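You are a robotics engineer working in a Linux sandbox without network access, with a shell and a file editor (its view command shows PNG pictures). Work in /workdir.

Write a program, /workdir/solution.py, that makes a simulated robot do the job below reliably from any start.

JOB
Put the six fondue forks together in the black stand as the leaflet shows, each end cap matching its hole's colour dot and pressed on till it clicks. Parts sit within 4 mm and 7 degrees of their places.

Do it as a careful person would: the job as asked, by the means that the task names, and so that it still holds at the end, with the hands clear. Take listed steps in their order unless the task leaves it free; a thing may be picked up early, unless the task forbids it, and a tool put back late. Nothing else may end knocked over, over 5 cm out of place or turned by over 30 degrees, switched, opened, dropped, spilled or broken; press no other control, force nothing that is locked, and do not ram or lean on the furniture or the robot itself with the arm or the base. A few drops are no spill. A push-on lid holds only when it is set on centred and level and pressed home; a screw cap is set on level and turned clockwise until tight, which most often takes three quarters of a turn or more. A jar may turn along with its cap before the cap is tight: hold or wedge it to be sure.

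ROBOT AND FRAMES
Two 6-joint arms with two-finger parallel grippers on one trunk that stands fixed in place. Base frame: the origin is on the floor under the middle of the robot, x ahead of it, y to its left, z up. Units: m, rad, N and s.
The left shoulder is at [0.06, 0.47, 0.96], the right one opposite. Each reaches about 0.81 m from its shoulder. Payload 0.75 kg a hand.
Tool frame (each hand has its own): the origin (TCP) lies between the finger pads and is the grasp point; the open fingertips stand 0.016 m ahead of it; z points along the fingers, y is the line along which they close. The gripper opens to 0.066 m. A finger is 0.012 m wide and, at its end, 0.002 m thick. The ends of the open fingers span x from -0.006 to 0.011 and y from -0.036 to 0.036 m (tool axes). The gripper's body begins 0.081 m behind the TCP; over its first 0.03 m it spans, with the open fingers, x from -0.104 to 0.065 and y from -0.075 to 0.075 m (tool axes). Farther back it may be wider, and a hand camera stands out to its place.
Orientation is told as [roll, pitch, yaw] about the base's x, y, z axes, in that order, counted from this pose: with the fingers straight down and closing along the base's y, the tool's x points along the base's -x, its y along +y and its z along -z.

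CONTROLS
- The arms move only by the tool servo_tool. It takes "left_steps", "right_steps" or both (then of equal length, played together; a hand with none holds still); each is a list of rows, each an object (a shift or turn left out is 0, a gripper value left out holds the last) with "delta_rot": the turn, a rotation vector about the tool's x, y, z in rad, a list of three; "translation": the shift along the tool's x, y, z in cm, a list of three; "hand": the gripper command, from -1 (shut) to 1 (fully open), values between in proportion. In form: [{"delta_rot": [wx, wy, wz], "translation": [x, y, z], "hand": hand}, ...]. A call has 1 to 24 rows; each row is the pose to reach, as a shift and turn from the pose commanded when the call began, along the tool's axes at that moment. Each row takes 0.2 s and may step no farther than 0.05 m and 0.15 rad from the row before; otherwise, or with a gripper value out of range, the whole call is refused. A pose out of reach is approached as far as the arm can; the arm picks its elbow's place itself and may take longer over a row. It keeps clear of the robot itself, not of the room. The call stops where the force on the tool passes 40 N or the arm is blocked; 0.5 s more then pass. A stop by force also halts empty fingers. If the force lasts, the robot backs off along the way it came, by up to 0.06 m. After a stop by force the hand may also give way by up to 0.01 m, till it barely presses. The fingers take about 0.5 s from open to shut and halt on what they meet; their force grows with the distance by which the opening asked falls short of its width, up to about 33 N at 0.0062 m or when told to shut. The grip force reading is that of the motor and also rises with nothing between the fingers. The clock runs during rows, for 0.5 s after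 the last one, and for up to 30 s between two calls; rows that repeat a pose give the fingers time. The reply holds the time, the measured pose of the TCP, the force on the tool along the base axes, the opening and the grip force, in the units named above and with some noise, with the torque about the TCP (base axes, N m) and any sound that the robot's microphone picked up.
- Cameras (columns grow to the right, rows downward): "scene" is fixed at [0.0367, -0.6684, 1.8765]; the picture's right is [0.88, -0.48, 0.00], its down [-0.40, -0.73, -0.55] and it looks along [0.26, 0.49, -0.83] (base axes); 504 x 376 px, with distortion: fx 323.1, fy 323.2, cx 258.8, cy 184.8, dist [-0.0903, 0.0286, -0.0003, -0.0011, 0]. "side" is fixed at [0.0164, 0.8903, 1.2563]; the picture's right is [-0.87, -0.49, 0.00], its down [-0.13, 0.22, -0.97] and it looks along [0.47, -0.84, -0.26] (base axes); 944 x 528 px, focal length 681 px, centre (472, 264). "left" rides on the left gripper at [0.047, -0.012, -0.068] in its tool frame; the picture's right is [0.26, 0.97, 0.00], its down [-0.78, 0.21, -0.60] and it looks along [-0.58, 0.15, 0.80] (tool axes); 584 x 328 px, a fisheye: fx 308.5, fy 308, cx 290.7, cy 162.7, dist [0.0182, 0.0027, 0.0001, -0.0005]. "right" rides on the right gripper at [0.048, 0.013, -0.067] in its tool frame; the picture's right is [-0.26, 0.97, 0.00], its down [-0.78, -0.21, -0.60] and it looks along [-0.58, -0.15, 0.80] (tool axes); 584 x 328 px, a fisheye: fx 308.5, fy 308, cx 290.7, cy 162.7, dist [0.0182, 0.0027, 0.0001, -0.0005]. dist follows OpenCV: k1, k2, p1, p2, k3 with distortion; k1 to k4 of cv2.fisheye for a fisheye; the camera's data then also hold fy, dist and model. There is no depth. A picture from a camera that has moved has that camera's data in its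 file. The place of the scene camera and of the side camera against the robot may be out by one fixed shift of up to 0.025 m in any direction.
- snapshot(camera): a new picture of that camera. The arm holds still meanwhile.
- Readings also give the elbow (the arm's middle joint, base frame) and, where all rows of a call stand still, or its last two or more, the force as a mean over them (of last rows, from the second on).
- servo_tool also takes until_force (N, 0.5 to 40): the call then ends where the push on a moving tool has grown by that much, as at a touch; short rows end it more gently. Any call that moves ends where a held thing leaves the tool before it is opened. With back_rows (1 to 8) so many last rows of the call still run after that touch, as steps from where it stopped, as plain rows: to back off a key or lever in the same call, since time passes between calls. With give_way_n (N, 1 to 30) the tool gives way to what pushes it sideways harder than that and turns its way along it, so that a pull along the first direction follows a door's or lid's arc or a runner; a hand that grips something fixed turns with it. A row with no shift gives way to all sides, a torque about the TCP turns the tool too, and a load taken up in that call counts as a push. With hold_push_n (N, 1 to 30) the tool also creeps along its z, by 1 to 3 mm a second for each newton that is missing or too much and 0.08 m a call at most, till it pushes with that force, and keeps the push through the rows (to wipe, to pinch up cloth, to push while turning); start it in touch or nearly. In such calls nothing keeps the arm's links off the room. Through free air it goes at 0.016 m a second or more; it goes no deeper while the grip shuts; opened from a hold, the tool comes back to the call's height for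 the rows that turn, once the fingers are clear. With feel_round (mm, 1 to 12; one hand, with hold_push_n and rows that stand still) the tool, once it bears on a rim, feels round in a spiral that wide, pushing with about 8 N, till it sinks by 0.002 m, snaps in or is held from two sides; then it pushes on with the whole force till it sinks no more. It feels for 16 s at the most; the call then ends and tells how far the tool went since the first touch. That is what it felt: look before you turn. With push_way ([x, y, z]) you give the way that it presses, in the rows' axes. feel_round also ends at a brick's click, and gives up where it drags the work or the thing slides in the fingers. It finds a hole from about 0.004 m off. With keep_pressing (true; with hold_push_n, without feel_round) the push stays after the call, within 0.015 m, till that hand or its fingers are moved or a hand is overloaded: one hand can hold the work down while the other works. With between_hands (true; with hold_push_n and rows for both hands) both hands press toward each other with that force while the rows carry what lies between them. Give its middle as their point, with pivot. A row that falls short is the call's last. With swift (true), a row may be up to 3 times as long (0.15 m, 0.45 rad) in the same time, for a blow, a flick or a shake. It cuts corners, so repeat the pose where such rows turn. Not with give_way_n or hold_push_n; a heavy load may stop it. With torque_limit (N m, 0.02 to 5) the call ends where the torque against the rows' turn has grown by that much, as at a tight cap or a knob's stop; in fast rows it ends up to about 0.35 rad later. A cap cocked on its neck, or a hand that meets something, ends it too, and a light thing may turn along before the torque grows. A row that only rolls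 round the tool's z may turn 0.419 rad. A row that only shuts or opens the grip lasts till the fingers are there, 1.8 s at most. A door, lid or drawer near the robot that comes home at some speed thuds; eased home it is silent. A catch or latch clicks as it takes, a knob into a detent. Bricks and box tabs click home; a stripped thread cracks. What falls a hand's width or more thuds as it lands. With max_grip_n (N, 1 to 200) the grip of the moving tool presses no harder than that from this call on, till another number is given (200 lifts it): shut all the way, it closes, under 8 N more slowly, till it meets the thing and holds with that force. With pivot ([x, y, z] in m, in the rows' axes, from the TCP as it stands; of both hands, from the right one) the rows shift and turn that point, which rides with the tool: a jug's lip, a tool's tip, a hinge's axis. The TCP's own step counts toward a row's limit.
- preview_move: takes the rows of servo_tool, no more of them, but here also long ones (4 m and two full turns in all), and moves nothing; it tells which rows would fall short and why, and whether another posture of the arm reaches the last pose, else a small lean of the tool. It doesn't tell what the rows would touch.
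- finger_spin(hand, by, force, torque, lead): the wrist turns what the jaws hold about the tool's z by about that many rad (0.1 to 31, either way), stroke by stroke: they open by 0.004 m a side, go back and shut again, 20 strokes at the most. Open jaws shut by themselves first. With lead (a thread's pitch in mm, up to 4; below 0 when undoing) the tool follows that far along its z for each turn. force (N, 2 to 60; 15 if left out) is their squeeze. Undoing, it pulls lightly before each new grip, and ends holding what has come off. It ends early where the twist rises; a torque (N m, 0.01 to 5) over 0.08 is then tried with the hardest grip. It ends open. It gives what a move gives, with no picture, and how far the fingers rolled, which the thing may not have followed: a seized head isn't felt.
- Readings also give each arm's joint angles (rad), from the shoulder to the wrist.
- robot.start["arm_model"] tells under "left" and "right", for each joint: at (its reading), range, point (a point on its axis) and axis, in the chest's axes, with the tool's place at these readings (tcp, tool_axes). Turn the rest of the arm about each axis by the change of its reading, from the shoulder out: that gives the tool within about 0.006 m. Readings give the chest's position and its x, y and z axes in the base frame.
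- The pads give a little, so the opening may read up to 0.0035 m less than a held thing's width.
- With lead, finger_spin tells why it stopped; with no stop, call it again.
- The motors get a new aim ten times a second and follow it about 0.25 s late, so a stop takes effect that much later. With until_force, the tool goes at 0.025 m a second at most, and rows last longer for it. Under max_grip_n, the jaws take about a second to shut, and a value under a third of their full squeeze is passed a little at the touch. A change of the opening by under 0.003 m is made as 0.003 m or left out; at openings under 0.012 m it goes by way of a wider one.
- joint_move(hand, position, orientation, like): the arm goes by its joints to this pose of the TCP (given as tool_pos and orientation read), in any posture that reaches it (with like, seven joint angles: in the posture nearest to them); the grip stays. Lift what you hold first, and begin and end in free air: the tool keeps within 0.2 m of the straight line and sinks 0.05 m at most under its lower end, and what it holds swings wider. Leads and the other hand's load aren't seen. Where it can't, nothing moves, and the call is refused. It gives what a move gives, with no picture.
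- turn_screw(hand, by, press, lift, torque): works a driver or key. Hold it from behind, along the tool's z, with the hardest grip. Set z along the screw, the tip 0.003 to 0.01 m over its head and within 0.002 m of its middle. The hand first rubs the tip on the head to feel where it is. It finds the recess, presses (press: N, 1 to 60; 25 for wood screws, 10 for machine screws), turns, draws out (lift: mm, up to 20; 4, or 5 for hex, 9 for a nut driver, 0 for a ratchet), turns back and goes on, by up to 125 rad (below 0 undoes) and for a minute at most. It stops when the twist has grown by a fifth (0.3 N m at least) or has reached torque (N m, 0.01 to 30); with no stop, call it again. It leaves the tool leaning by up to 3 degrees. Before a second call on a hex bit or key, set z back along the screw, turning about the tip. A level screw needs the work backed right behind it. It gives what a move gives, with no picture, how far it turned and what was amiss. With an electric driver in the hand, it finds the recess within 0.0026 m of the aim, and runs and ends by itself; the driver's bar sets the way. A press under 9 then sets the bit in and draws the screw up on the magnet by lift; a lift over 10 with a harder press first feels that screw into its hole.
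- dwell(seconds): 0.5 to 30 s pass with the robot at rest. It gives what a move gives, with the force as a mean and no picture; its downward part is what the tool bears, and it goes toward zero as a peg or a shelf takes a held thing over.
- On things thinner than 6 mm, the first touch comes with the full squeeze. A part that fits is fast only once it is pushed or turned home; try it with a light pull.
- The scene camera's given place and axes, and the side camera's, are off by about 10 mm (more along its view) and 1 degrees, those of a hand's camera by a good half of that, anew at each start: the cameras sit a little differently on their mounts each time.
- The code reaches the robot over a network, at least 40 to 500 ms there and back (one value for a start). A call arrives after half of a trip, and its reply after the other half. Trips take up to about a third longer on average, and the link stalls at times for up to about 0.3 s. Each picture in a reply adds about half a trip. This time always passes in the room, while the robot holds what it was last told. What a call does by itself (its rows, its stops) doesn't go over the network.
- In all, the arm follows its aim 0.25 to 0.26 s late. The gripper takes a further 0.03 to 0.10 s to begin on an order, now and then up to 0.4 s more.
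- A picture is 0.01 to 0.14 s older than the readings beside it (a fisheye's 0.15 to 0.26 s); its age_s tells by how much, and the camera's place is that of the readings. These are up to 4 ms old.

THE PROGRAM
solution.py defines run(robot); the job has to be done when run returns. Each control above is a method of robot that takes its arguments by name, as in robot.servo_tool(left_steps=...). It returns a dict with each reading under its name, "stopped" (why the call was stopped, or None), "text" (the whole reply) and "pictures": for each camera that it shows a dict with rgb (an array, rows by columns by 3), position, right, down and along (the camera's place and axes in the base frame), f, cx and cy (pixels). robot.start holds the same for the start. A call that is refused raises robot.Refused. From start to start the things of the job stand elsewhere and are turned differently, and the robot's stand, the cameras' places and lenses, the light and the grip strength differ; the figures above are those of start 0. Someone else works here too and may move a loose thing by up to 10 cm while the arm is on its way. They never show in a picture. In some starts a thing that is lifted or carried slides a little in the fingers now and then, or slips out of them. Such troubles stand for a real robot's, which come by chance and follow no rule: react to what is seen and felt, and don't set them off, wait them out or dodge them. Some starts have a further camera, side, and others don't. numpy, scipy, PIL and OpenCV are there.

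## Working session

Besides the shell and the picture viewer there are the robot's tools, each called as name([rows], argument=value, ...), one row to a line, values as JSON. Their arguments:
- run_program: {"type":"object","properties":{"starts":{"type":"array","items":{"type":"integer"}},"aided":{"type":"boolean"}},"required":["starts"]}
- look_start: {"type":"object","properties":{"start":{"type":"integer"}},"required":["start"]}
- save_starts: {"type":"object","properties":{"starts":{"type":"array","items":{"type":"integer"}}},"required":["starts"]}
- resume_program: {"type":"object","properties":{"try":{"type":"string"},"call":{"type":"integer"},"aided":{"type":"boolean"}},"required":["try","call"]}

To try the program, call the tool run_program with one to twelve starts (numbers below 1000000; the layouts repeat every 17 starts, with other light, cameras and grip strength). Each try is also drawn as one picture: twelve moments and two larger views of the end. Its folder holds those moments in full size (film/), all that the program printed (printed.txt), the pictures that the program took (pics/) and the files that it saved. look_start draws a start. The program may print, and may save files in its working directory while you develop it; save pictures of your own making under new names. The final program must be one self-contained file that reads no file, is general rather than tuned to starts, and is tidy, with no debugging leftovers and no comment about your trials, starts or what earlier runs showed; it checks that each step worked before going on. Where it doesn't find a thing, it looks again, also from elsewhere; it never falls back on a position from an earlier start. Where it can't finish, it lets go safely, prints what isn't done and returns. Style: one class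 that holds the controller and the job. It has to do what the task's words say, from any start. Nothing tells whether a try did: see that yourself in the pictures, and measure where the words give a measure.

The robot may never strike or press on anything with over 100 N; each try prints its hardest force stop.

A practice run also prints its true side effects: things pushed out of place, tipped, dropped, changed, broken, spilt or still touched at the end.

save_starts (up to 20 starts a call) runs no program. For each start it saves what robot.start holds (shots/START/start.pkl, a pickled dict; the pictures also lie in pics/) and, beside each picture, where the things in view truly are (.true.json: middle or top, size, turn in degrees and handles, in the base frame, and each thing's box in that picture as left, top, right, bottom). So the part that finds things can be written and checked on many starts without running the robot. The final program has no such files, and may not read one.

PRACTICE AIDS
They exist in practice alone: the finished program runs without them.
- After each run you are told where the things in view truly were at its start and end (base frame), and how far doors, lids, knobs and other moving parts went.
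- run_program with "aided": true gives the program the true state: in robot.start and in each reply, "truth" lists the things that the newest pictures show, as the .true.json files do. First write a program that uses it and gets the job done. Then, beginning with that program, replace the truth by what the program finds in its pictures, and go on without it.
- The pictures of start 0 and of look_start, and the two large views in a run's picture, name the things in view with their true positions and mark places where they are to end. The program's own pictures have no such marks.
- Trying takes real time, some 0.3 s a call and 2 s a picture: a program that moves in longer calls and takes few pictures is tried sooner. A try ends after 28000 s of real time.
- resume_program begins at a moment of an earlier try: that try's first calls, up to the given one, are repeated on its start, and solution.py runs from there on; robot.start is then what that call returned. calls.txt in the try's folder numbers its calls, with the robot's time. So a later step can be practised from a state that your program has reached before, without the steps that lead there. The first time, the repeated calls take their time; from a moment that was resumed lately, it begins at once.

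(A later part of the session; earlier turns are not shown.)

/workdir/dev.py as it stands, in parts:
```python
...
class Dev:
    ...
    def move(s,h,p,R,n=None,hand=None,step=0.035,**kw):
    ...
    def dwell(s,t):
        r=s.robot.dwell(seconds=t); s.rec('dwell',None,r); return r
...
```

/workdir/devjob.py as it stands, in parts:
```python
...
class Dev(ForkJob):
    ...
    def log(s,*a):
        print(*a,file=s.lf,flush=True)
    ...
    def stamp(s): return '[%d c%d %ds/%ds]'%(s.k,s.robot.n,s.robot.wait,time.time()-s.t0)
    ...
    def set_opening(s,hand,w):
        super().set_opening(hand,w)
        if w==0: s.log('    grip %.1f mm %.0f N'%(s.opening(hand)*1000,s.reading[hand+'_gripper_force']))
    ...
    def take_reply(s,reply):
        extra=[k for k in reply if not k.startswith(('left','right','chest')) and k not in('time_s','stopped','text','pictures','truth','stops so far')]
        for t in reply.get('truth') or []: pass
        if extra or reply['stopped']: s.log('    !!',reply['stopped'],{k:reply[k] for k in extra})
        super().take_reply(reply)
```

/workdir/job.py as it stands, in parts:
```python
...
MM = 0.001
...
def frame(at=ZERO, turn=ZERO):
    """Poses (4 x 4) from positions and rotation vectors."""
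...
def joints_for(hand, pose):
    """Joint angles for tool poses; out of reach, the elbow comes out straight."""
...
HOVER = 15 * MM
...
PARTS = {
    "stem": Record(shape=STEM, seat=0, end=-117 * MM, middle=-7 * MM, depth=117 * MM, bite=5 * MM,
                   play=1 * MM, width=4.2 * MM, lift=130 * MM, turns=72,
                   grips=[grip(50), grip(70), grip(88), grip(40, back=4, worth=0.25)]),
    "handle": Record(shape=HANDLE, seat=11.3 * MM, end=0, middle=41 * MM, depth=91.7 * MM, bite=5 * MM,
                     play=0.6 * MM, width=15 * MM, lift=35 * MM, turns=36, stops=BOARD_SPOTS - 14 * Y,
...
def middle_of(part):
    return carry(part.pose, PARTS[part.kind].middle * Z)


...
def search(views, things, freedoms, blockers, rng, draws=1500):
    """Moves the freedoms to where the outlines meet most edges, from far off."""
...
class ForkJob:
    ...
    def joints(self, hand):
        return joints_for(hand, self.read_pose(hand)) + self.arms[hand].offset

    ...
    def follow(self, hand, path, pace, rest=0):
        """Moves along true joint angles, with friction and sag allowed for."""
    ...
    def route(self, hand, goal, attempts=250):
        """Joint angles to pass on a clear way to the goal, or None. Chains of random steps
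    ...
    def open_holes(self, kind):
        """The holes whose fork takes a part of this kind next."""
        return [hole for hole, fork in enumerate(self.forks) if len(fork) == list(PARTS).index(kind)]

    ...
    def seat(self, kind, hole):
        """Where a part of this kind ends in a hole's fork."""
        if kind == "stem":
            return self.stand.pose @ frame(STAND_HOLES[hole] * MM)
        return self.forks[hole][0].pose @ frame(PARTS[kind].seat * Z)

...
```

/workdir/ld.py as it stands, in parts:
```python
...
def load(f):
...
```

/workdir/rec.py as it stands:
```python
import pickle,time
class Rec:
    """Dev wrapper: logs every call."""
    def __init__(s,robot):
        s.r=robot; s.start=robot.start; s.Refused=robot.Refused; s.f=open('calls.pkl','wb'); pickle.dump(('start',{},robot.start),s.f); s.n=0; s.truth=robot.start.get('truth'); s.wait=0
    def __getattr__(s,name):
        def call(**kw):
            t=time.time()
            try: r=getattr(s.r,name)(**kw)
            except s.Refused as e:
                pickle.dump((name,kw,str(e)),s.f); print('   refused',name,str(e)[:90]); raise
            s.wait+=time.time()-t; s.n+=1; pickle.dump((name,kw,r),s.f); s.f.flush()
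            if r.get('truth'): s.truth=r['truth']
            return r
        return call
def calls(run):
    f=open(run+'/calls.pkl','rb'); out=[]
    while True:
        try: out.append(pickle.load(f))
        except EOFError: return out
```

```bash
cd /workdir && cat > t36.py <<'E'
import re,glob,numpy as np
n=0;runs=0
for f in sorted(glob.glob('runs/0*/log.txt')):
    L=open(f).read().split('\n'); first=False;k=0
    for l in L:
        m=re.search(r'PLAN (\w+) (\w+)',l)
        if m: kind=m.group(1); first=True
        m=re.search(r'meas q.*off \[(.*?)\] -> \[(.*?)\] tilt (\S+)',l)
        if m and first:
            first=False;n+=1;k+=1
            a,b=(np.array(m.group(i).split(),float) for i in (1,2)); t=float(m.group(3))
            if abs(a[2]-b[2])>4 or t>3.5: print(f[5:-8],kind,a,b,t)
        if '!!' in l and 'snap' not in l: print(f[5:-8],l[:150])
    if k>=12: runs+=1
print(n,runs)
E
python3 t36.py; cat runs/018_start32/calls.txt | head -3; grep -c . runs/018_start32/printed.txt; ls runs/018_start32 | grep -v -E "^[0-9]{3}_|^w[0-9]"
```

```text
012_start2     !! stopped in row 20 (right hand): the arm was blocked; the commanded pose is now the measured one {'stops so far': 1, 'stopped in row 20 (right h
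014_start7 handle [  0.2  -0.5 107.1] [  2.6  -0.  111.2] 1.0
014_start7     !! None {'heard': 'thud, thud'}
015_start10 stem [  1.6   1.8 128.2] [  9.6   5.4 120.2] 1.6
015_start10 stem [  1.7   0.  135.1] [  7.1   0.2 129.2] 1.0
015_start10 cap [-2.2 -1.  23.2] [ 0.6 -2.2 18.6] 0.7
015_start8     !! stopped (left hand): the force on the tool passed its limit at 41 N (the readings are from after the stop); the commanded pose is now the measu
015_start8     !! None {'stops so far': '1, the hardest at 41 N'}
015_start8     !! None {'stops so far': '1, the hardest at 41 N'}
015_start8     !! None {'stops so far': '1, the hardest at 41 N'}
015_start8     !! None {'stops so far': '1, the hardest at 41 N'}
015_start8     !! None {'stops so far': '1, the hardest at 41 N'}
015_start8     !! None {'stops so far': '1, the hardest at 41 N'}
015_start8     !! None {'stops so far': '1, the hardest at 41 N'}
015_start8     !! None {'stops so far': '1, the hardest at 41 N'}
015_start8     !! None {'stops so far': '1, the hardest at 41 N'}
015_start8     !! None {'stops so far': '1, the hardest at 41 N'}
015_start8     !! None {'stops so far': '1, the hardest at 41 N'}
015_start8     !! None {'stops so far': '1, the hardest at 41 N'}
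015_start8     !! None {'stops so far': '1, the hardest at 41 N'}
015_start8     !! None {'stops so far': '1, the hardest at 41 N'}
015_start8     !! None {'stops so far': '1, the hardest at 41 N'}
015_start8     !! None {'stops so far': '1, the hardest at 41 N'}
015_start8     !! None {'stops so far': '1, the hardest at 41 N'}
015_start8     !! None {'stops so far': '1, the hardest at 41 N'}
015_start8     !! None {'stops so far': '1, the hardest at 41 N'}
015_start8     !! None {'stops so far': '1, the hardest at 41 N'}
015_start8     !! None {'stops so far': '1, the hardest at 41 N'}
015_start8     !! None {'stops so far': '1, the hardest at 41 N'}
015_start8     !! None {'stops so far': '1, the hardest at 41 N'}
015_start8     !! None {'stops so far': '1, the hardest at 41 N'}
015_start8     !! None {'stops so far': '1, the hardest at 41 N'}
015_start8     !! None {'stops so far': '1, the hardest at 41 N'}
015_start8     !! None {'stops so far': '1, the hardest at 41 N'}
015_start8     !! None {'stops so far': '1, the hardest at 41 N'}
015_start8     !! None {'stops so far': '1, the hardest at 41 N'}
015_start8     !! None {'stops so far': '1, the hardest at 41 N'}
015_start8     !! None {'stops so far': '1, the hardest at 41 N'}
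015_start8     !! None {'stops so far': '1, the hardest at 41 N'}
015_start8     !! None {'stops so far': '1, the hardest at 41 N'}
015_start8     !! None {'stops so far': '1, the hardest at 41 N'}
015_start8     !! None {'stops so far': '1, the hardest at 41 N'}
015_start8     !! None {'stops so far': '1, the hardest at 41 N'}
015_start8     !! None {'stops so far': '1, the hardest at 41 N'}
015_start8     !! None {'stops so far': '1, the hardest at 41 N'}
015_start8     !! None {'stops so far': '1, the hardest at 41 N'}
015_start8     !! None {'stops so far': '1, the hardest at 41 N'}
015_start8     !! None {'stops so far': '1, the hardest at 41 N'}
015_start8     !! None {'stops so far': '1, the hardest at 41 N'}
015_start8     !! None {'stops so far': '1, the hardest at 41 N'}
015_start8     !! None {'stops so far': '1, the hardest at 41 N'}
015_start8     !! None {'stops so far': '1, the hardest at 41 N'}
015_start8     !! None {'stops so far': '1, the hardest at 41 N'}
015_start8     !! None {'stops so far': '1, the hardest at 41 N'}
015_start8     !! None {'stops so far': '1, the hardest at 41 N'}
015_start8     !! None {'stops so far': '1, the hardest at 41 N'}
015_start8     !! None {'stops so far': '1, the hardest at 41 N'}
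015_start8     !! None {'stops so far': '1, the hardest at 41 N'}
015_start8     !! None {'stops so far': '1, the hardest at 41 N'}
015_start8     !! None {'stops so far': '1, the hardest at 41 N'}
015_start8     !! None {'stops so far': '1, the hardest at 41 N'}
015_start8     !! None {'stops so far': '1, the hardest at 41 N'}
015_start8     !! None {'stops so far': '1, the hardest at 41 N'}
015_start8     !! None {'stops so far': '1, the hardest at 41 N'}
015_start8     !! None {'stops so far': '1, the hardest at 41 N'}
015_start8     !! None {'stops so far': '1, the hardest at 41 N'}
015_start8     !! None {'stops so far': '1, the hardest at 41 N'}
015_start8     !! None {'stops so far': '1, the hardest at 41 N'}
015_start8     !! None {'stops so far': '1, the hardest at 41 N'}
015_start8     !! None {'stops so far': '1, the hardest at 41 N'}
015_start8     !! None {'stops so far': '1, the hardest at 41 N'}
015_start8     !! None {'stops so far': '1, the hardest at 41 N'}
015_start8     !! None {'stops so far': '1, the hardest at 41 N'}
015_start8     !! None {'stops so far': '1, the hardest at 41 N'}
015_start8     !! None {'stops so far': '1, the hardest at 41 N'}
015_start8     !! None {'stops so far': '1, the hardest at 41 N'}
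015_start8     !! None {'stops so far': '1, the hardest at 41 N'}
015_start8     !! None {'stops so far': '1, the hardest at 41 N'}
015_start8     !! None {'stops so far': '1, the hardest at 41 N'}
015_start8     !! None {'stops so far': '1, the hardest at 41 N'}
015_start8 cap [ 1.9  3.4 17.3] [ 4.8 -1.5 21.7] 0.2
015_start8     !! None {'stops so far': '1, the hardest at 41 N'}
015_start8     !! None {'stops so far': '1, the hardest at 41 N'}
015_start8     !! None {'stops so far': '1, the hardest at 41 N'}
015_start8     !! None {'stops so far': '1, the hardest at 41 N'}
015_start8     !! None {'stops so far': '1, the hardest at 41 N'}
015_start8     !! None {'stops so far': '1, the hardest at 41 N'}
015_start8     !! None {'stops so far': '1, the hardest at 41 N'}
015_start8     !! None {'stops so far': '1, the hardest at 41 N'}
015_start8     !! None {'stops so far': '1, the hardest at 41 N'}
015_start8     !! None {'stops so far': '1, the hardest at 41 N'}
015_start8     !! None {'stops so far': '1, the hardest at 41 N'}
015_start8     !! None {'stops so far': '1, the hardest at 41 N'}
015_start8     !! None {'stops so far': '1, the hardest at 41 N'}
015_start8     !! None {'stops so far': '1, the hardest at 41 N'}
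015_start8     !! None {'stops so far': '1, the hardest at 41 N'}
015_start8     !! None {'stops so far': '1, the hardest at 41 N'}
015_start8     !! None {'stops so far': '1, the hardest at 41 N'}
015_start8     !! None {'stops so far': '1, the hardest at 41 N'}
015_start8     !! None {'stops so far': '1, the hardest at 41 N'}
015_start8     !! None {'stops so far': '1, the hardest at 41 N'}
015_start8     !! None {'stops so far': '1, the hardest at 41 N'}
015_start8     !! None {'stops so far': '1, the hardest at 41 N'}
015_start8     !! None {'stops so far': '1, the hardest at 41 N'}
015_start8     !! None {'stops so far': '1, the hardest at 41 N'}
015_start8     !! None {'stops so far': '1, the hardest at 41 N'}
015_start8     !! None {'stops so far': '1, the hardest at 41 N'}
015_start8     !! None {'stops so far': '1, the hardest at 41 N'}
015_start8     !! None {'stops so far': '1, the hardest at 41 N'}
015_start8     !! None {'stops so far': '1, the hardest at 41 N'}
015_start8     !! None {'stops so far': '1, the hardest at 41 N'}
015_start8     !! None {'stops so far': '1, the hardest at 41 N'}
015_start8     !! None {'stops so far': '1, the hardest at 41 N'}
015_start8     !! None {'stops so far': '1, the hardest at 41 N'}
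015_start8     !! None {'stops so far': '1, the hardest at 41 N'}
015_start8     !! None {'stops so far': '1, the hardest at 41 N'}
015_start8     !! None {'stops so far': '1, the hardest at 41 N'}
015_start8     !! None {'stops so far': '1, the hardest at 41 N'}
015_start8     !! None {'stops so far': '1, the hardest at 41 N'}
015_start8     !! None {'stops so far': '1, the hardest at 41 N'}
015_start8     !! None {'stops so far': '1, the hardest at 41 N'}
015_start8     !! None {'stops so far': '1, the hardest at 41 N'}
015_start8     !! None {'stops so far': '1, the hardest at 41 N'}
015_start8     !! None {'stops so far': '1, the hardest at 41 N'}
015_start8     !! None {'stops so far': '1, the hardest at 41 N'}
015_start8     !! None {'stops so far': '1, the hardest at 41 N'}
015_start8     !! None {'stops so far': '1, the hardest at 41 N'}
015_start8     !! None {'stops so far': '1, the hardest at 41 N'}
015_start8     !! None {'stops so far': '1, the hardest at 41 N'}
015_start8     !! None {'stops so far': '1, the hardest at 41 N'}
015_start8     !! None {'stops so far': '1, the hardest at 41 N'}
015_start8     !! None {'stops so far': '1, the hardest at 41 N'}
015_start8     !! None {'stops so far': '1, the hardest at 41 N'}
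015_start8     !! None {'stops so far': '1, the hardest at 41 N'}
015_start8     !! None {'stops so far': '1, the hardest at 41 N'}
015_start8     !! None {'stops so far': '1, the hardest at 41 N'}
015_start8     !! None {'stops so far': '1, the hardest at 41 N'}
015_start8     !! None {'stops so far': '1, the hardest at 41 N'}
015_start8     !! None {'stops so far': '1, the hardest at 41 N'}
015_start8     !! None {'stops so far': '1, the hardest at 41 N'}
015_start8     !! None {'stops so far': '1, the hardest at 41 N'}
015_start8     !! None {'stops so far': '1, the hardest at 41 N'}
015_start8     !! None {'stops so far': '1, the hardest at 41 N'}
015_start8     !! None {'stops so far': '1, the hardest at 41 N'}
015_start8     !! None {'stops so far': '1, the hardest at 41 N'}
015_start8     !! None {'stops so far': '1, the hardest at 41 N'}
015_start8     !! None {'stops so far': '1, the hardest at 41 N'}
015_start8     !! None {'stops so far': '1, the hardest at 41 N'}
015_start8     !! None {'stops so far': '1, the hardest at 41 N'}
015_start8     !! None {'stops so far': '1, the hardest at 41 N'}
015_start8     !! None {'stops so far': '1, the hardest at 41 N'}
015_start8     !! None {'stops so far': '1, the hardest at 41 N'}
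015_start8     !! None {'stops so far': '1, the hardest at 41 N'}
015_start8     !! None {'stops so far': '1, the hardest at 41 N'}
015_start8     !! None {'stops so far': '1, the hardest at 41 N'}
015_start8     !! None {'stops so far': '1, the hardest at 41 N'}
015_start8     !! None {'stops so far': '1, the hardest at 41 N'}
015_start8     !! None {'stops so far': '1, the hardest at 41 N'}
015_start8     !! None {'stops so far': '1, the hardest at 41 N'}
015_start8     !! None {'stops so far': '1, the hardest at 41 N'}
015_start8     !! None {'stops so far': '1, the hardest at 41 N'}
015_start8     !! None {'stops so far': '1, the hardest at 41 N'}
015_start8     !! None {'stops so far': '1, the hardest at 41 N'}
015_start8     !! None {'stops so far': '1, the hardest at 41 N'}
015_start8     !! None {'stops so far': '1, the hardest at 41 N'}
015_start8     !! None {'stops so far': '1, the hardest at 41 N'}
015_start8     !! None {'stops so far': '1, the hardest at 41 N'}
015_start8     !! None {'stops so far': '1, the hardest at 41 N'}
015_start8     !! None {'stops so far': '1, the hardest at 41 N'}
015_start8     !! None {'stops so far': '1, the hardest at 41 N'}
015_start8     !! None {'stops so far': '1, the hardest at 41 N'}
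015_start8     !! None {'stops so far': '1, the hardest at 41 N'}
015_start8     !! None {'stops so far': '1, the hardest at 41 N'}
015_start8     !! None {'stops so far': '1, the hardest at 41 N'}
015_start8     !! None {'stops so far': '1, the hardest at 41 N'}
015_start8     !! None {'stops so far': '1, the hardest at 41 N'}
015_start8     !! None {'stops so far': '1, the hardest at 41 N'}
015_start8     !! None {'stops so far': '1, the hardest at 41 N'}
015_start8     !! None {'stops so far': '1, the hardest at 41 N'}
015_start8     !! None {'stops so far': '1, the hardest at 41 N'}
015_start8     !! None {'stops so far': '1, the hardest at 41 N'}
015_start8     !! None {'stops so far': '1, the hardest at 41 N'}
015_start8     !! None {'stops so far': '1, the hardest at 41 N'}
015_start8     !! None {'stops so far': '1, the hardest at 41 N'}
015_start8     !! None {'stops so far': '1, the hardest at 41 N'}
015_start8     !! None {'stops so far': '1, the hardest at 41 N'}
015_start8     !! None {'stops so far': '1, the hardest at 41 N'}
015_start8     !! None {'stops so far': '1, the hardest at 41 N'}
015_start8     !! None {'stops so far': '1, the hardest at 41 N'}
015_start8     !! None {'stops so far': '1, the hardest at 41 N'}
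015_start8     !! None {'stops so far': '1, the hardest at 41 N'}
015_start8     !! None {'stops so far': '1, the hardest at 41 N'}
015_start8     !! None {'stops so far': '1, the hardest at 41 N'}
015_start8     !! None {'stops so far': '1, the hardest at 41 N'}
015_start8     !! None {'stops so far': '1, the hardest at 41 N'}
015_start8     !! None {'stops so far': '1, the hardest at 41 N'}
016_start25 cap [-1.8 -1.4 23.8] [-1.5 -2.8 25.9] 3.7
016_start29 stem [  1.8   0.3 130.3] [  3.1  -2.7 123.5] 0.8
018_start37     !! None {'head pan, tilt': [0.171, 0.939]}
018_start37     !! None {'head pan, tilt': [0.171, 0.939]}
018_start37     !! None {'head pan, tilt': [0.171, 0.939]}
018_start37     !! None {'head pan, tilt': [0.171, 0.939]}
018_start37     !! None {'head pan, tilt': [0.171, 0.939]}
018_start37     !! None {'head pan, tilt': [0.171, 0.939]}
018_start37     !! None {'head pan, tilt': [0.171, 0.939]}
018_start37     !! None {'head pan, tilt': [0.171, 0.939]}
018_start37     !! None {'head pan, tilt': [0.171, 0.939]}
018_start37     !! None {'head pan, tilt': [0.171, 0.939]}
018_start37     !! None {'head pan, tilt': [0.171, 0.939]}
018_start37     !! None {'head pan, tilt': [0.171, 0.939]}
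018_start37     !! None {'head pan, tilt': [0.171, 0.939]}
018_start37     !! None {'head pan, tilt': [0.171, 0.939]}
018_start37     !! None {'head pan, tilt': [0.171, 0.939]}
018_start37     !! None {'head pan, tilt': [0.171, 0.939]}
018_start37     !! None {'head pan, tilt': [0.171, 0.939]}
018_start37     !! None {'head pan, tilt': [0.171, 0.939]}
018_start37     !! None {'head pan, tilt': [0.171, 0.939]}
018_start37     !! None {'head pan, tilt': [0.171, 0.939]}
018_start37     !! None {'head pan, tilt': [0.171, 0.939]}
018_start37     !! None {'head pan, tilt': [0.171, 0.939]}
018_start37     !! None {'head pan, tilt': [0.171, 0.939]}
018_start37     !! None {'head pan, tilt': [0.171, 0.939]}
018_start37     !! None {'head pan, tilt': [0.171, 0.939]}
018_start37     !! None {'head pan, tilt': [0.171, 0.939]}
018_start37     !! None {'head pan, tilt': [0.171, 0.939]}
018_start37     !! None {'head pan, tilt': [0.171, 0.939]}
018_start37     !! None {'head pan, tilt': [0.171, 0.939]}
018_start37     !! None {'head pan, tilt': [0.171, 0.939]}
018_start37     !! None {'head pan, tilt': [0.171, 0.939]}
< truncated lines 230-576 >
...939]}
018_start37     !! None {'head pan, tilt': [0.171, 0.939]}
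018_start37     !! None {'head pan, tilt': [0.171, 0.939]}
018_start37     !! None {'head pan, tilt': [0.171, 0.939]}
018_start37     !! None {'head pan, tilt': [0.171, 0.939]}
018_start37     !! None {'head pan, tilt': [0.171, 0.939]}
018_start37     !! None {'head pan, tilt': [0.171, 0.939]}
018_start37     !! None {'head pan, tilt': [0.171, 0.939]}
018_start37     !! None {'head pan, tilt': [0.171, 0.939]}
018_start37     !! None {'head pan, tilt': [0.171, 0.939]}
018_start37     !! None {'head pan, tilt': [0.171, 0.939]}
018_start37     !! None {'head pan, tilt': [0.171, 0.939]}
018_start37     !! None {'head pan, tilt': [0.171, 0.939]}
018_start37     !! None {'head pan, tilt': [0.171, 0.939]}
018_start37     !! None {'head pan, tilt': [0.171, 0.939]}
018_start37     !! None {'head pan, tilt': [0.171, 0.939]}
018_start37     !! None {'head pan, tilt': [0.171, 0.939]}
018_start37     !! None {'head pan, tilt': [0.171, 0.939]}
018_start37     !! None {'head pan, tilt': [0.171, 0.939]}
018_start37     !! None {'head pan, tilt': [0.171, 0.939]}
018_start37     !! None {'head pan, tilt': [0.171, 0.939]}
018_start37     !! None {'head pan, tilt': [0.171, 0.939]}
018_start37     !! None {'head pan, tilt': [0.171, 0.939]}
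018_start37     !! None {'head pan, tilt': [0.171, 0.939]}
018_start37     !! None {'head pan, tilt': [0.171, 0.939]}
018_start37     !! None {'head pan, tilt': [0.171, 0.939]}
018_start37     !! None {'head pan, tilt': [0.171, 0.939]}
018_start37     !! None {'head pan, tilt': [0.171, 0.939]}
018_start37     !! None {'head pan, tilt': [0.171, 0.939]}
018_start37     !! None {'head pan, tilt': [0.171, 0.939]}
018_start37     !! None {'head pan, tilt': [0.171, 0.939]}
018_start37     !! None {'head pan, tilt': [0.171, 0.939]}
018_start37     !! None {'head pan, tilt': [0.171, 0.939]}
018_start37     !! None {'head pan, tilt': [0.171, 0.939]}
018_start37     !! None {'head pan, tilt': [0.171, 0.939]}
018_start37     !! None {'head pan, tilt': [0.171, 0.939]}
018_start37     !! None {'head pan, tilt': [0.171, 0.939]}
018_start37     !! None {'head pan, tilt': [0.171, 0.939]}
018_start37     !! None {'head pan, tilt': [0.171, 0.939]}
018_start37     !! None {'head pan, tilt': [0.171, 0.939]}
018_start37     !! None {'head pan, tilt': [0.171, 0.939]}
018_start37     !! None {'head pan, tilt': [0.171, 0.939]}
018_start37     !! None {'head pan, tilt': [0.171, 0.939]}
018_start37     !! None {'head pan, tilt': [0.171, 0.939]}
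018_start37     !! None {'head pan, tilt': [0.171, 0.939]}
018_start37     !! None {'head pan, tilt': [0.171, 0.939]}
018_start37     !! None {'head pan, tilt': [0.171, 0.939]}
018_start37     !! None {'head pan, tilt': [0.171, 0.939]}
018_start37     !! None {'head pan, tilt': [0.171, 0.939]}
018_start37     !! None {'head pan, tilt': [0.171, 0.939]}
018_start37     !! None {'head pan, tilt': [0.171, 0.939]}
018_start37     !! None {'head pan, tilt': [0.171, 0.939]}
018_start37     !! None {'head pan, tilt': [0.171, 0.939]}
018_start37     !! None {'head pan, tilt': [0.171, 0.939]}
018_start37     !! None {'head pan, tilt': [0.171, 0.939]}
018_start37     !! None {'head pan, tilt': [0.171, 0.939]}
018_start37     !! None {'head pan, tilt': [0.171, 0.939]}
018_start37     !! None {'head pan, tilt': [0.171, 0.939]}
018_start37     !! None {'head pan, tilt': [0.171, 0.939]}
018_start37     !! None {'head pan, tilt': [0.171, 0.939]}
018_start37     !! None {'head pan, tilt': [0.171, 0.939]}
018_start37     !! None {'head pan, tilt': [0.171, 0.939]}
018_start37     !! None {'head pan, tilt': [0.171, 0.939]}
018_start37     !! None {'head pan, tilt': [0.171, 0.939]}
018_start37     !! None {'head pan, tilt': [0.171, 0.939]}
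018_start37     !! None {'head pan, tilt': [0.171, 0.939]}
018_start37     !! None {'head pan, tilt': [0.171, 0.939]}
018_start37     !! None {'head pan, tilt': [0.171, 0.939]}
018_start37     !! None {'head pan, tilt': [0.171, 0.939]}
018_start37     !! None {'head pan, tilt': [0.171, 0.939]}
018_start37     !! None {'head pan, tilt': [0.171, 0.939]}
018_start37     !! None {'head pan, tilt': [0.171, 0.939]}
018_start37     !! None {'head pan, tilt': [0.171, 0.939]}
018_start37     !! None {'head pan, tilt': [0.171, 0.939]}
018_start37     !! None {'head pan, tilt': [0.171, 0.939]}
018_start37     !! None {'head pan, tilt': [0.171, 0.939]}
018_start37     !! None {'head pan, tilt': [0.171, 0.939]}
018_start37     !! None {'head pan, tilt': [0.171, 0.939]}
018_start37     !! None {'head pan, tilt': [0.171, 0.939]}
018_start37     !! None {'head pan, tilt': [0.171, 0.939]}
018_start37     !! None {'head pan, tilt': [0.171, 0.939]}
018_start37     !! None {'head pan, tilt': [0.171, 0.939]}
018_start37     !! None {'head pan, tilt': [0.171, 0.939]}
018_start37     !! None {'head pan, tilt': [0.171, 0.939]}
018_start37     !! None {'head pan, tilt': [0.171, 0.939]}
018_start37     !! None {'head pan, tilt': [0.171, 0.939]}
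018_start37     !! None {'head pan, tilt': [0.171, 0.939]}
018_start37     !! None {'head pan, tilt': [0.171, 0.939]}
018_start37     !! None {'head pan, tilt': [0.171, 0.939]}
018_start37     !! None {'head pan, tilt': [0.171, 0.939]}
018_start37     !! None {'head pan, tilt': [0.171, 0.939]}
018_start37     !! None {'head pan, tilt': [0.171, 0.939]}
018_start37     !! None {'head pan, tilt': [0.171, 0.939]}
018_start37     !! None {'head pan, tilt': [0.171, 0.939]}
018_start37     !! None {'head pan, tilt': [0.171, 0.939]}
018_start37     !! None {'head pan, tilt': [0.171, 0.939]}
018_start37     !! None {'head pan, tilt': [0.171, 0.939]}
018_start37     !! None {'head pan, tilt': [0.171, 0.939]}
018_start37     !! None {'head pan, tilt': [0.171, 0.939]}
018_start37     !! None {'head pan, tilt': [0.171, 0.939]}
018_start37     !! None {'head pan, tilt': [0.171, 0.939]}
018_start37     !! None {'head pan, tilt': [0.171, 0.939]}
018_start37     !! None {'head pan, tilt': [0.171, 0.939]}
018_start37     !! None {'head pan, tilt': [0.171, 0.939]}
018_start37     !! None {'head pan, tilt': [0.171, 0.939]}
018_start37     !! None {'head pan, tilt': [0.171, 0.939]}
018_start37     !! None {'head pan, tilt': [0.171, 0.939]}
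018_start37     !! None {'head pan, tilt': [0.171, 0.939]}
018_start37     !! None {'head pan, tilt': [0.171, 0.939]}
018_start37     !! None {'head pan, tilt': [0.171, 0.939]}
018_start37     !! None {'head pan, tilt': [0.171, 0.939]}
018_start37     !! None {'head pan, tilt': [0.171, 0.939]}
018_start37     !! None {'head pan, tilt': [0.171, 0.939]}
018_start37     !! None {'head pan, tilt': [0.171, 0.939]}
018_start37     !! None {'head pan, tilt': [0.171, 0.939]}
018_start37     !! None {'head pan, tilt': [0.171, 0.939]}
018_start37     !! None {'head pan, tilt': [0.171, 0.939]}
018_start37     !! None {'head pan, tilt': [0.171, 0.939]}
018_start37     !! None {'head pan, tilt': [0.171, 0.939]}
018_start37     !! None {'head pan, tilt': [0.171, 0.939]}
018_start37     !! None {'head pan, tilt': [0.171, 0.939]}
018_start37     !! None {'head pan, tilt': [0.171, 0.939]}
018_start37     !! None {'head pan, tilt': [0.171, 0.939]}
018_start37     !! None {'head pan, tilt': [0.171, 0.939]}
018_start37     !! None {'head pan, tilt': [0.171, 0.939]}
018_start37     !! None {'head pan, tilt': [0.171, 0.939]}
018_start37     !! None {'head pan, tilt': [0.171, 0.939]}
018_start37     !! None {'head pan, tilt': [0.171, 0.939]}
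018_start37     !! None {'head pan, tilt': [0.171, 0.939]}
018_start37     !! None {'head pan, tilt': [0.171, 0.939]}
018_start37     !! None {'head pan, tilt': [0.171, 0.939]}
018_start37     !! None {'head pan, tilt': [0.171, 0.939]}
018_start37     !! None {'head pan, tilt': [0.171, 0.939]}
018_start37     !! None {'head pan, tilt': [0.171, 0.939]}
018_start37     !! None {'head pan, tilt': [0.171, 0.939]}
018_start37     !! None {'head pan, tilt': [0.171, 0.939]}
018_start37     !! None {'head pan, tilt': [0.171, 0.939]}
018_start37     !! None {'head pan, tilt': [0.171, 0.939]}
018_start37     !! None {'head pan, tilt': [0.171, 0.939]}
018_start37     !! None {'head pan, tilt': [0.171, 0.939]}
018_start37     !! None {'head pan, tilt': [0.171, 0.939]}
018_start37     !! None {'head pan, tilt': [0.171, 0.939]}
018_start37     !! None {'head pan, tilt': [0.171, 0.939]}
018_start37     !! None {'head pan, tilt': [0.171, 0.939]}
018_start37     !! None {'head pan, tilt': [0.171, 0.939]}
018_start37     !! None {'head pan, tilt': [0.171, 0.939]}
018_start37     !! None {'head pan, tilt': [0.171, 0.939]}
018_start37     !! None {'head pan, tilt': [0.171, 0.939]}
018_start37     !! None {'head pan, tilt': [0.171, 0.939]}
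018_start37     !! None {'head pan, tilt': [0.171, 0.939]}
018_start37     !! None {'head pan, tilt': [0.171, 0.939]}
018_start37     !! None {'head pan, tilt': [0.171, 0.939]}
018_start37     !! None {'head pan, tilt': [0.171, 0.939]}
018_start37     !! None {'head pan, tilt': [0.171, 0.939]}
018_start37     !! None {'head pan, tilt': [0.171, 0.939]}
018_start37     !! None {'head pan, tilt': [0.171, 0.939]}
018_start37     !! None {'head pan, tilt': [0.171, 0.939]}
018_start37     !! None {'head pan, tilt': [0.171, 0.939]}
018_start37     !! None {'head pan, tilt': [0.171, 0.939]}
018_start37     !! None {'head pan, tilt': [0.171, 0.939]}
018_start37     !! None {'head pan, tilt': [0.171, 0.939]}
018_start37     !! None {'head pan, tilt': [0.171, 0.939]}
018_start37     !! None {'head pan, tilt': [0.171, 0.939]}
018_start37     !! None {'head pan, tilt': [0.171, 0.939]}
018_start37     !! None {'head pan, tilt': [0.171, 0.939]}
018_start37     !! None {'head pan, tilt': [0.171, 0.939]}
018_start37     !! None {'head pan, tilt': [0.171, 0.939]}
018_start37     !! None {'head pan, tilt': [0.171, 0.939]}
018_start37     !! None {'head pan, tilt': [0.171, 0.939]}
018_start37     !! None {'head pan, tilt': [0.171, 0.939]}
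018_start37     !! None {'head pan, tilt': [0.171, 0.939]}
018_start37     !! None {'head pan, tilt': [0.171, 0.939]}
018_start37     !! None {'head pan, tilt': [0.171, 0.939]}
018_start37     !! None {'head pan, tilt': [0.171, 0.939]}
018_start37     !! None {'head pan, tilt': [0.171, 0.939]}
018_start37     !! None {'head pan, tilt': [0.171, 0.939]}
018_start37     !! None {'head pan, tilt': [0.171, 0.939]}
018_start37     !! None {'head pan, tilt': [0.171, 0.939]}
018_start37     !! None {'head pan, tilt': [0.171, 0.939]}
018_start37     !! None {'head pan, tilt': [0.171, 0.939]}
018_start37     !! None {'head pan, tilt': [0.171, 0.939]}
018_start37     !! None {'head pan, tilt': [0.171, 0.939]}
018_start37     !! None {'head pan, tilt': [0.171, 0.939]}
018_start37     !! None {'head pan, tilt': [0.171, 0.939]}
018_start37     !! None {'head pan, tilt': [0.171, 0.939]}
018_start37     !! None {'head pan, tilt': [0.171, 0.939]}
018_start37     !! None {'head pan, tilt': [0.171, 0.939]}
018_start37     !! None {'head pan, tilt': [0.171, 0.939]}
018_start37     !! None {'head pan, tilt': [0.171, 0.939]}
018_start37     !! None {'head pan, tilt': [0.171, 0.939]}
018_start37     !! None {'head pan, tilt': [0.171, 0.939]}
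018_start37     !! None {'head pan, tilt': [0.171, 0.939]}
018_start37     !! None {'head pan, tilt': [0.171, 0.939]}
018_start37     !! None {'head pan, tilt': [0.171, 0.939]}
018_start37     !! None {'head pan, tilt': [0.171, 0.939]}
018_start37     !! None {'head pan, tilt': [0.171, 0.939]}
018_start37     !! None {'head pan, tilt': [0.171, 0.939]}
018_start37     !! None {'head pan, tilt': [0.171, 0.939]}
018_start37     !! None {'head pan, tilt': [0.171, 0.939]}
018_start37     !! None {'head pan, tilt': [0.171, 0.939]}
018_start37     !! None {'head pan, tilt': [0.171, 0.939]}
018_start37     !! None {'head pan, tilt': [0.171, 0.939]}
018_start37     !! None {'head pan, tilt': [0.171, 0.939]}
018_start37     !! None {'head pan, tilt': [0.171, 0.939]}
018_start37     !! None {'head pan, tilt': [0.171, 0.939]}
018_start37     !! None {'head pan, tilt': [0.171, 0.939]}
018_start37     !! None {'head pan, tilt': [0.171, 0.939]}
018_start37     !! None {'head pan, tilt': [0.171, 0.939]}
018_start37     !! None {'head pan, tilt': [0.171, 0.939]}
018_start37     !! None {'head pan, tilt': [0.171, 0.939]}
018_start37     !! None {'head pan, tilt': [0.171, 0.939]}
018_start37     !! None {'head pan, tilt': [0.171, 0.939]}
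018_start37     !! None {'head pan, tilt': [0.171, 0.939]}
018_start37     !! None {'head pan, tilt': [0.171, 0.939]}
018_start37     !! None {'head pan, tilt': [0.171, 0.939]}
018_start37     !! None {'head pan, tilt': [0.171, 0.939]}
018_start37     !! None {'head pan, tilt': [0.171, 0.939]}
018_start37     !! None {'head pan, tilt': [0.171, 0.939]}
018_start37     !! None {'head pan, tilt': [0.171, 0.939]}
018_start37     !! None {'head pan, tilt': [0.171, 0.939]}
018_start37     !! None {'head pan, tilt': [0.171, 0.939]}
018_start37     !! None {'head pan, tilt': [0.171, 0.939]}
018_start37     !! None {'head pan, tilt': [0.171, 0.939]}
018_start37     !! None {'head pan, tilt': [0.171, 0.939]}
018_start37     !! None {'head pan, tilt': [0.171, 0.939]}
018_start37     !! None {'head pan, tilt': [0.171, 0.939]}
018_start37     !! None {'head pan, tilt': [0.171, 0.939]}
018_start37     !! None {'head pan, tilt': [0.171, 0.939]}
018_start37     !! None {'head pan, tilt': [0.171, 0.939]}
018_start37     !! None {'head pan, tilt': [0.171, 0.939]}
018_start37     !! None {'head pan, tilt': [0.171, 0.939]}
018_start37     !! None {'head pan, tilt': [0.171, 0.939]}
018_start37     !! None {'head pan, tilt': [0.171, 0.939]}
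018_start37     !! None {'head pan, tilt': [0.171, 0.939]}
018_start37     !! None {'head pan, tilt': [0.171, 0.939]}
018_start37     !! None {'head pan, tilt': [0.171, 0.939]}
018_start37     !! None {'head pan, tilt': [0.171, 0.939]}
018_start37     !! None {'head pan, tilt': [0.171, 0.939]}
018_start37     !! None {'head pan, tilt': [0.171, 0.939]}
018_start37     !! None {'head pan, tilt': [0.171, 0.939]}
018_start37     !! None {'head pan, tilt': [0.171, 0.939]}
018_start37     !! None {'head pan, tilt': [0.171, 0.939]}
018_start37     !! None {'head pan, tilt': [0.171, 0.939]}
018_start37     !! None {'head pan, tilt': [0.171, 0.939]}
018_start37     !! None {'head pan, tilt': [0.171, 0.939]}
018_start37     !! None {'head pan, tilt': [0.171, 0.939]}
018_start37     !! None {'head pan, tilt': [0.171, 0.939]}
018_start37     !! None {'head pan, tilt': [0.171, 0.939]}
018_start37     !! None {'head pan, tilt': [0.171, 0.939]}
018_start37     !! None {'head pan, tilt': [0.171, 0.939]}
018_start37     !! None {'head pan, tilt': [0.171, 0.939]}
018_start40 stem [-1.200e+00  1.000e-01  1.303e+02] [  0.6   0.3 126. ] 0.7
470 23
1 0.9 s joint_move
2 2.7 s servo_tool
3 4.3 s dwell
3
calls.pkl
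calls.txt
film
film.png
log.txt
pics
printed.txt
solution.py
survey.jpg
survey.pkl
```

```bash
cd /workdir && python3 - <<'E'
import pickle
f=open('runs/018_start37/calls.pkl','rb'); a=pickle.load(f)[2]
print(list(a.keys())); print(a['text'][:100]); print({k:(v['rgb'].shape,v['position']) for k,v in a['pictures'].items()})
E
sed -i "s/'truth','stops so far')/'truth','stops so far','head pan, tilt')/" devjob.py; grep -c "head pan" devjob.py
```

```text
['stopped', 'text', 'time_s', 'left_tool_pos', 'left_orientation', 'left_wrist_force', 'left_torque', 'left_gripper_width', 'left_gripper_force', 'left_joint angles', 'left_elbow', 'right_tool_pos', 'right_orientation', 'right_wrist_force', 'right_torque', 'right_gripper_width', 'right_gripper_force', 'right_joint angles', 'right_elbow', 'chest position', 'chest axes', 'head pan, tilt', 'truth', 'pictures', 'arm_model']
time_s: 0.0
left_tool_pos: [0.2526, 0.1431, 1.1637]
left_orientation: [0.019, 0.01, -0.002]
left_wri
{'scene': ((376, 504, 3), array([-0.1114,  0.0164,  1.4647])), 'right': ((328, 584, 3), array([ 0.2259, -0.6222,  1.23  ])), 'left': ((328, 584, 3), array([0.2057, 0.1283, 1.2317])), 'side': ((528, 944, 3), array([ 0.5251, -0.5938,  1.9635]))}
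1
```

View /workdir/runs/018_start37/film.png

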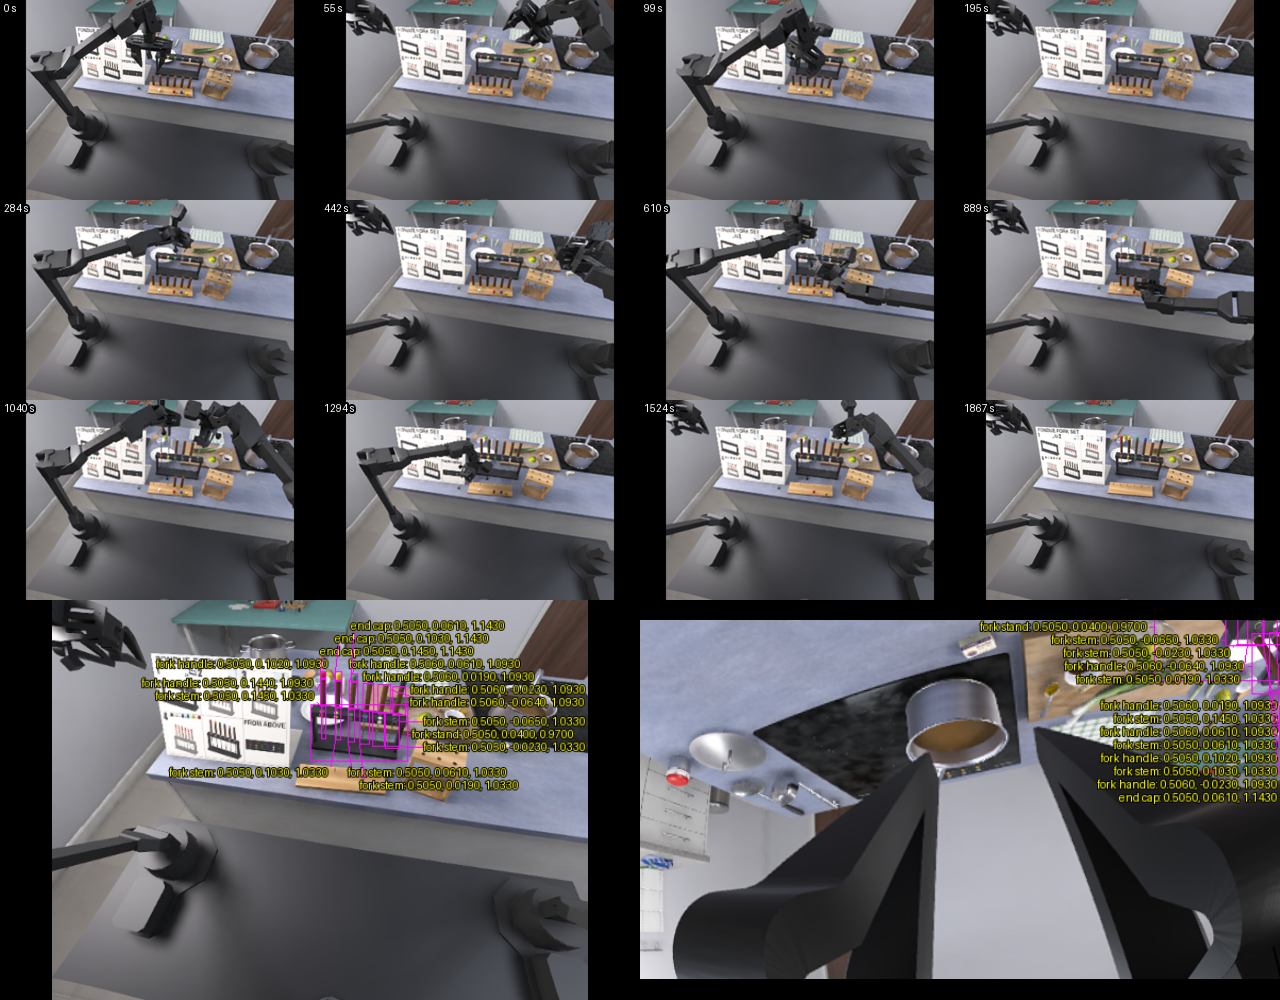

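```bash
cd /workdir && cat >> devjob.py <<'E'
class Dropper(Dev):
    """Lets go of chosen parts on their way, to try the recovery."""
    def put(s,move):
        kind=move.part.kind; hand=move.hand; n=6-len(s.open_holes(kind))
        if (kind,n) in s.drops:
            share=s.drops.pop((kind,n)); K=PARTS[kind]
            above=frame((K.depth+HOVER)*Z)@s.seat(kind,move.goal)@move.put
            path=[s.joints(hand)]+s.route(hand,joints_for(hand,above)); t=share*(len(path)-1); i=min(int(t),len(path)-2)
            s.follow(hand,path[1:i+1]+[path[i]+(t-i)*(path[i+1]-path[i])],0.025,1)
            s.log('    DROP',kind,'at',(middle_of(move.part)*1000).round(),'share',share)
            s.set_opening(hand,K.width+6*MM); s.take_reply(s.robot.dwell(seconds=1.5)); s.set_opening(hand,0)
            raise RuntimeError('test drop')
        super().put(move)
    def find_parts(s,kind):
        try: super().find_parts(kind)
        finally:
            nm={'stem':'fork stem','handle':'fork handle','cap':'end cap'}[kind]
            s.log('    TRUTH',[(t['centre'],t['tilt']) for t in s.robot.truth or [] if t['name']==nm and (t['tilt']>8 or kind=='cap')])
E
cat > stub_drop.py <<'E'
import sys; sys.path.insert(0,'/workdir')
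import os; os.environ['OMP_NUM_THREADS']='1'; os.environ['OPENBLAS_NUM_THREADS']='1'
from devjob import *
import traceback
PLANS=[{('stem',1):0.5,('handle',2):0.3,('cap',1):0.2},{('stem',4):0.15,('handle',0):0.7,('cap',3):0.5},{('handle',1):0.0,('handle',4):0.5,('cap',2):0.7},
       {('handle',3):1.0,('cap',0):0.1,('cap',4):0.35},{('cap',1):0.0,('cap',3):0.25,('cap',5):1.0},{('stem',5):0.9,('cap',2):0.1,('cap',4):0.5}]
def run(robot):
    for i in range(99):
        try: os.mkdir('/workdir/slots/%d'%i); break
        except FileExistsError: pass
    job=Dropper(robot); job.drops=dict(PLANS[i%6]); print(job.drops)
    try: job.run()
    except Exception: print(traceback.format_exc()[-500:])
    print(job.stamp())
E
rm -rf slots; mkdir slots; cp stub_drop.py solution.py; python3 -c "import dv, devjob"
```

```text
(no output)
```

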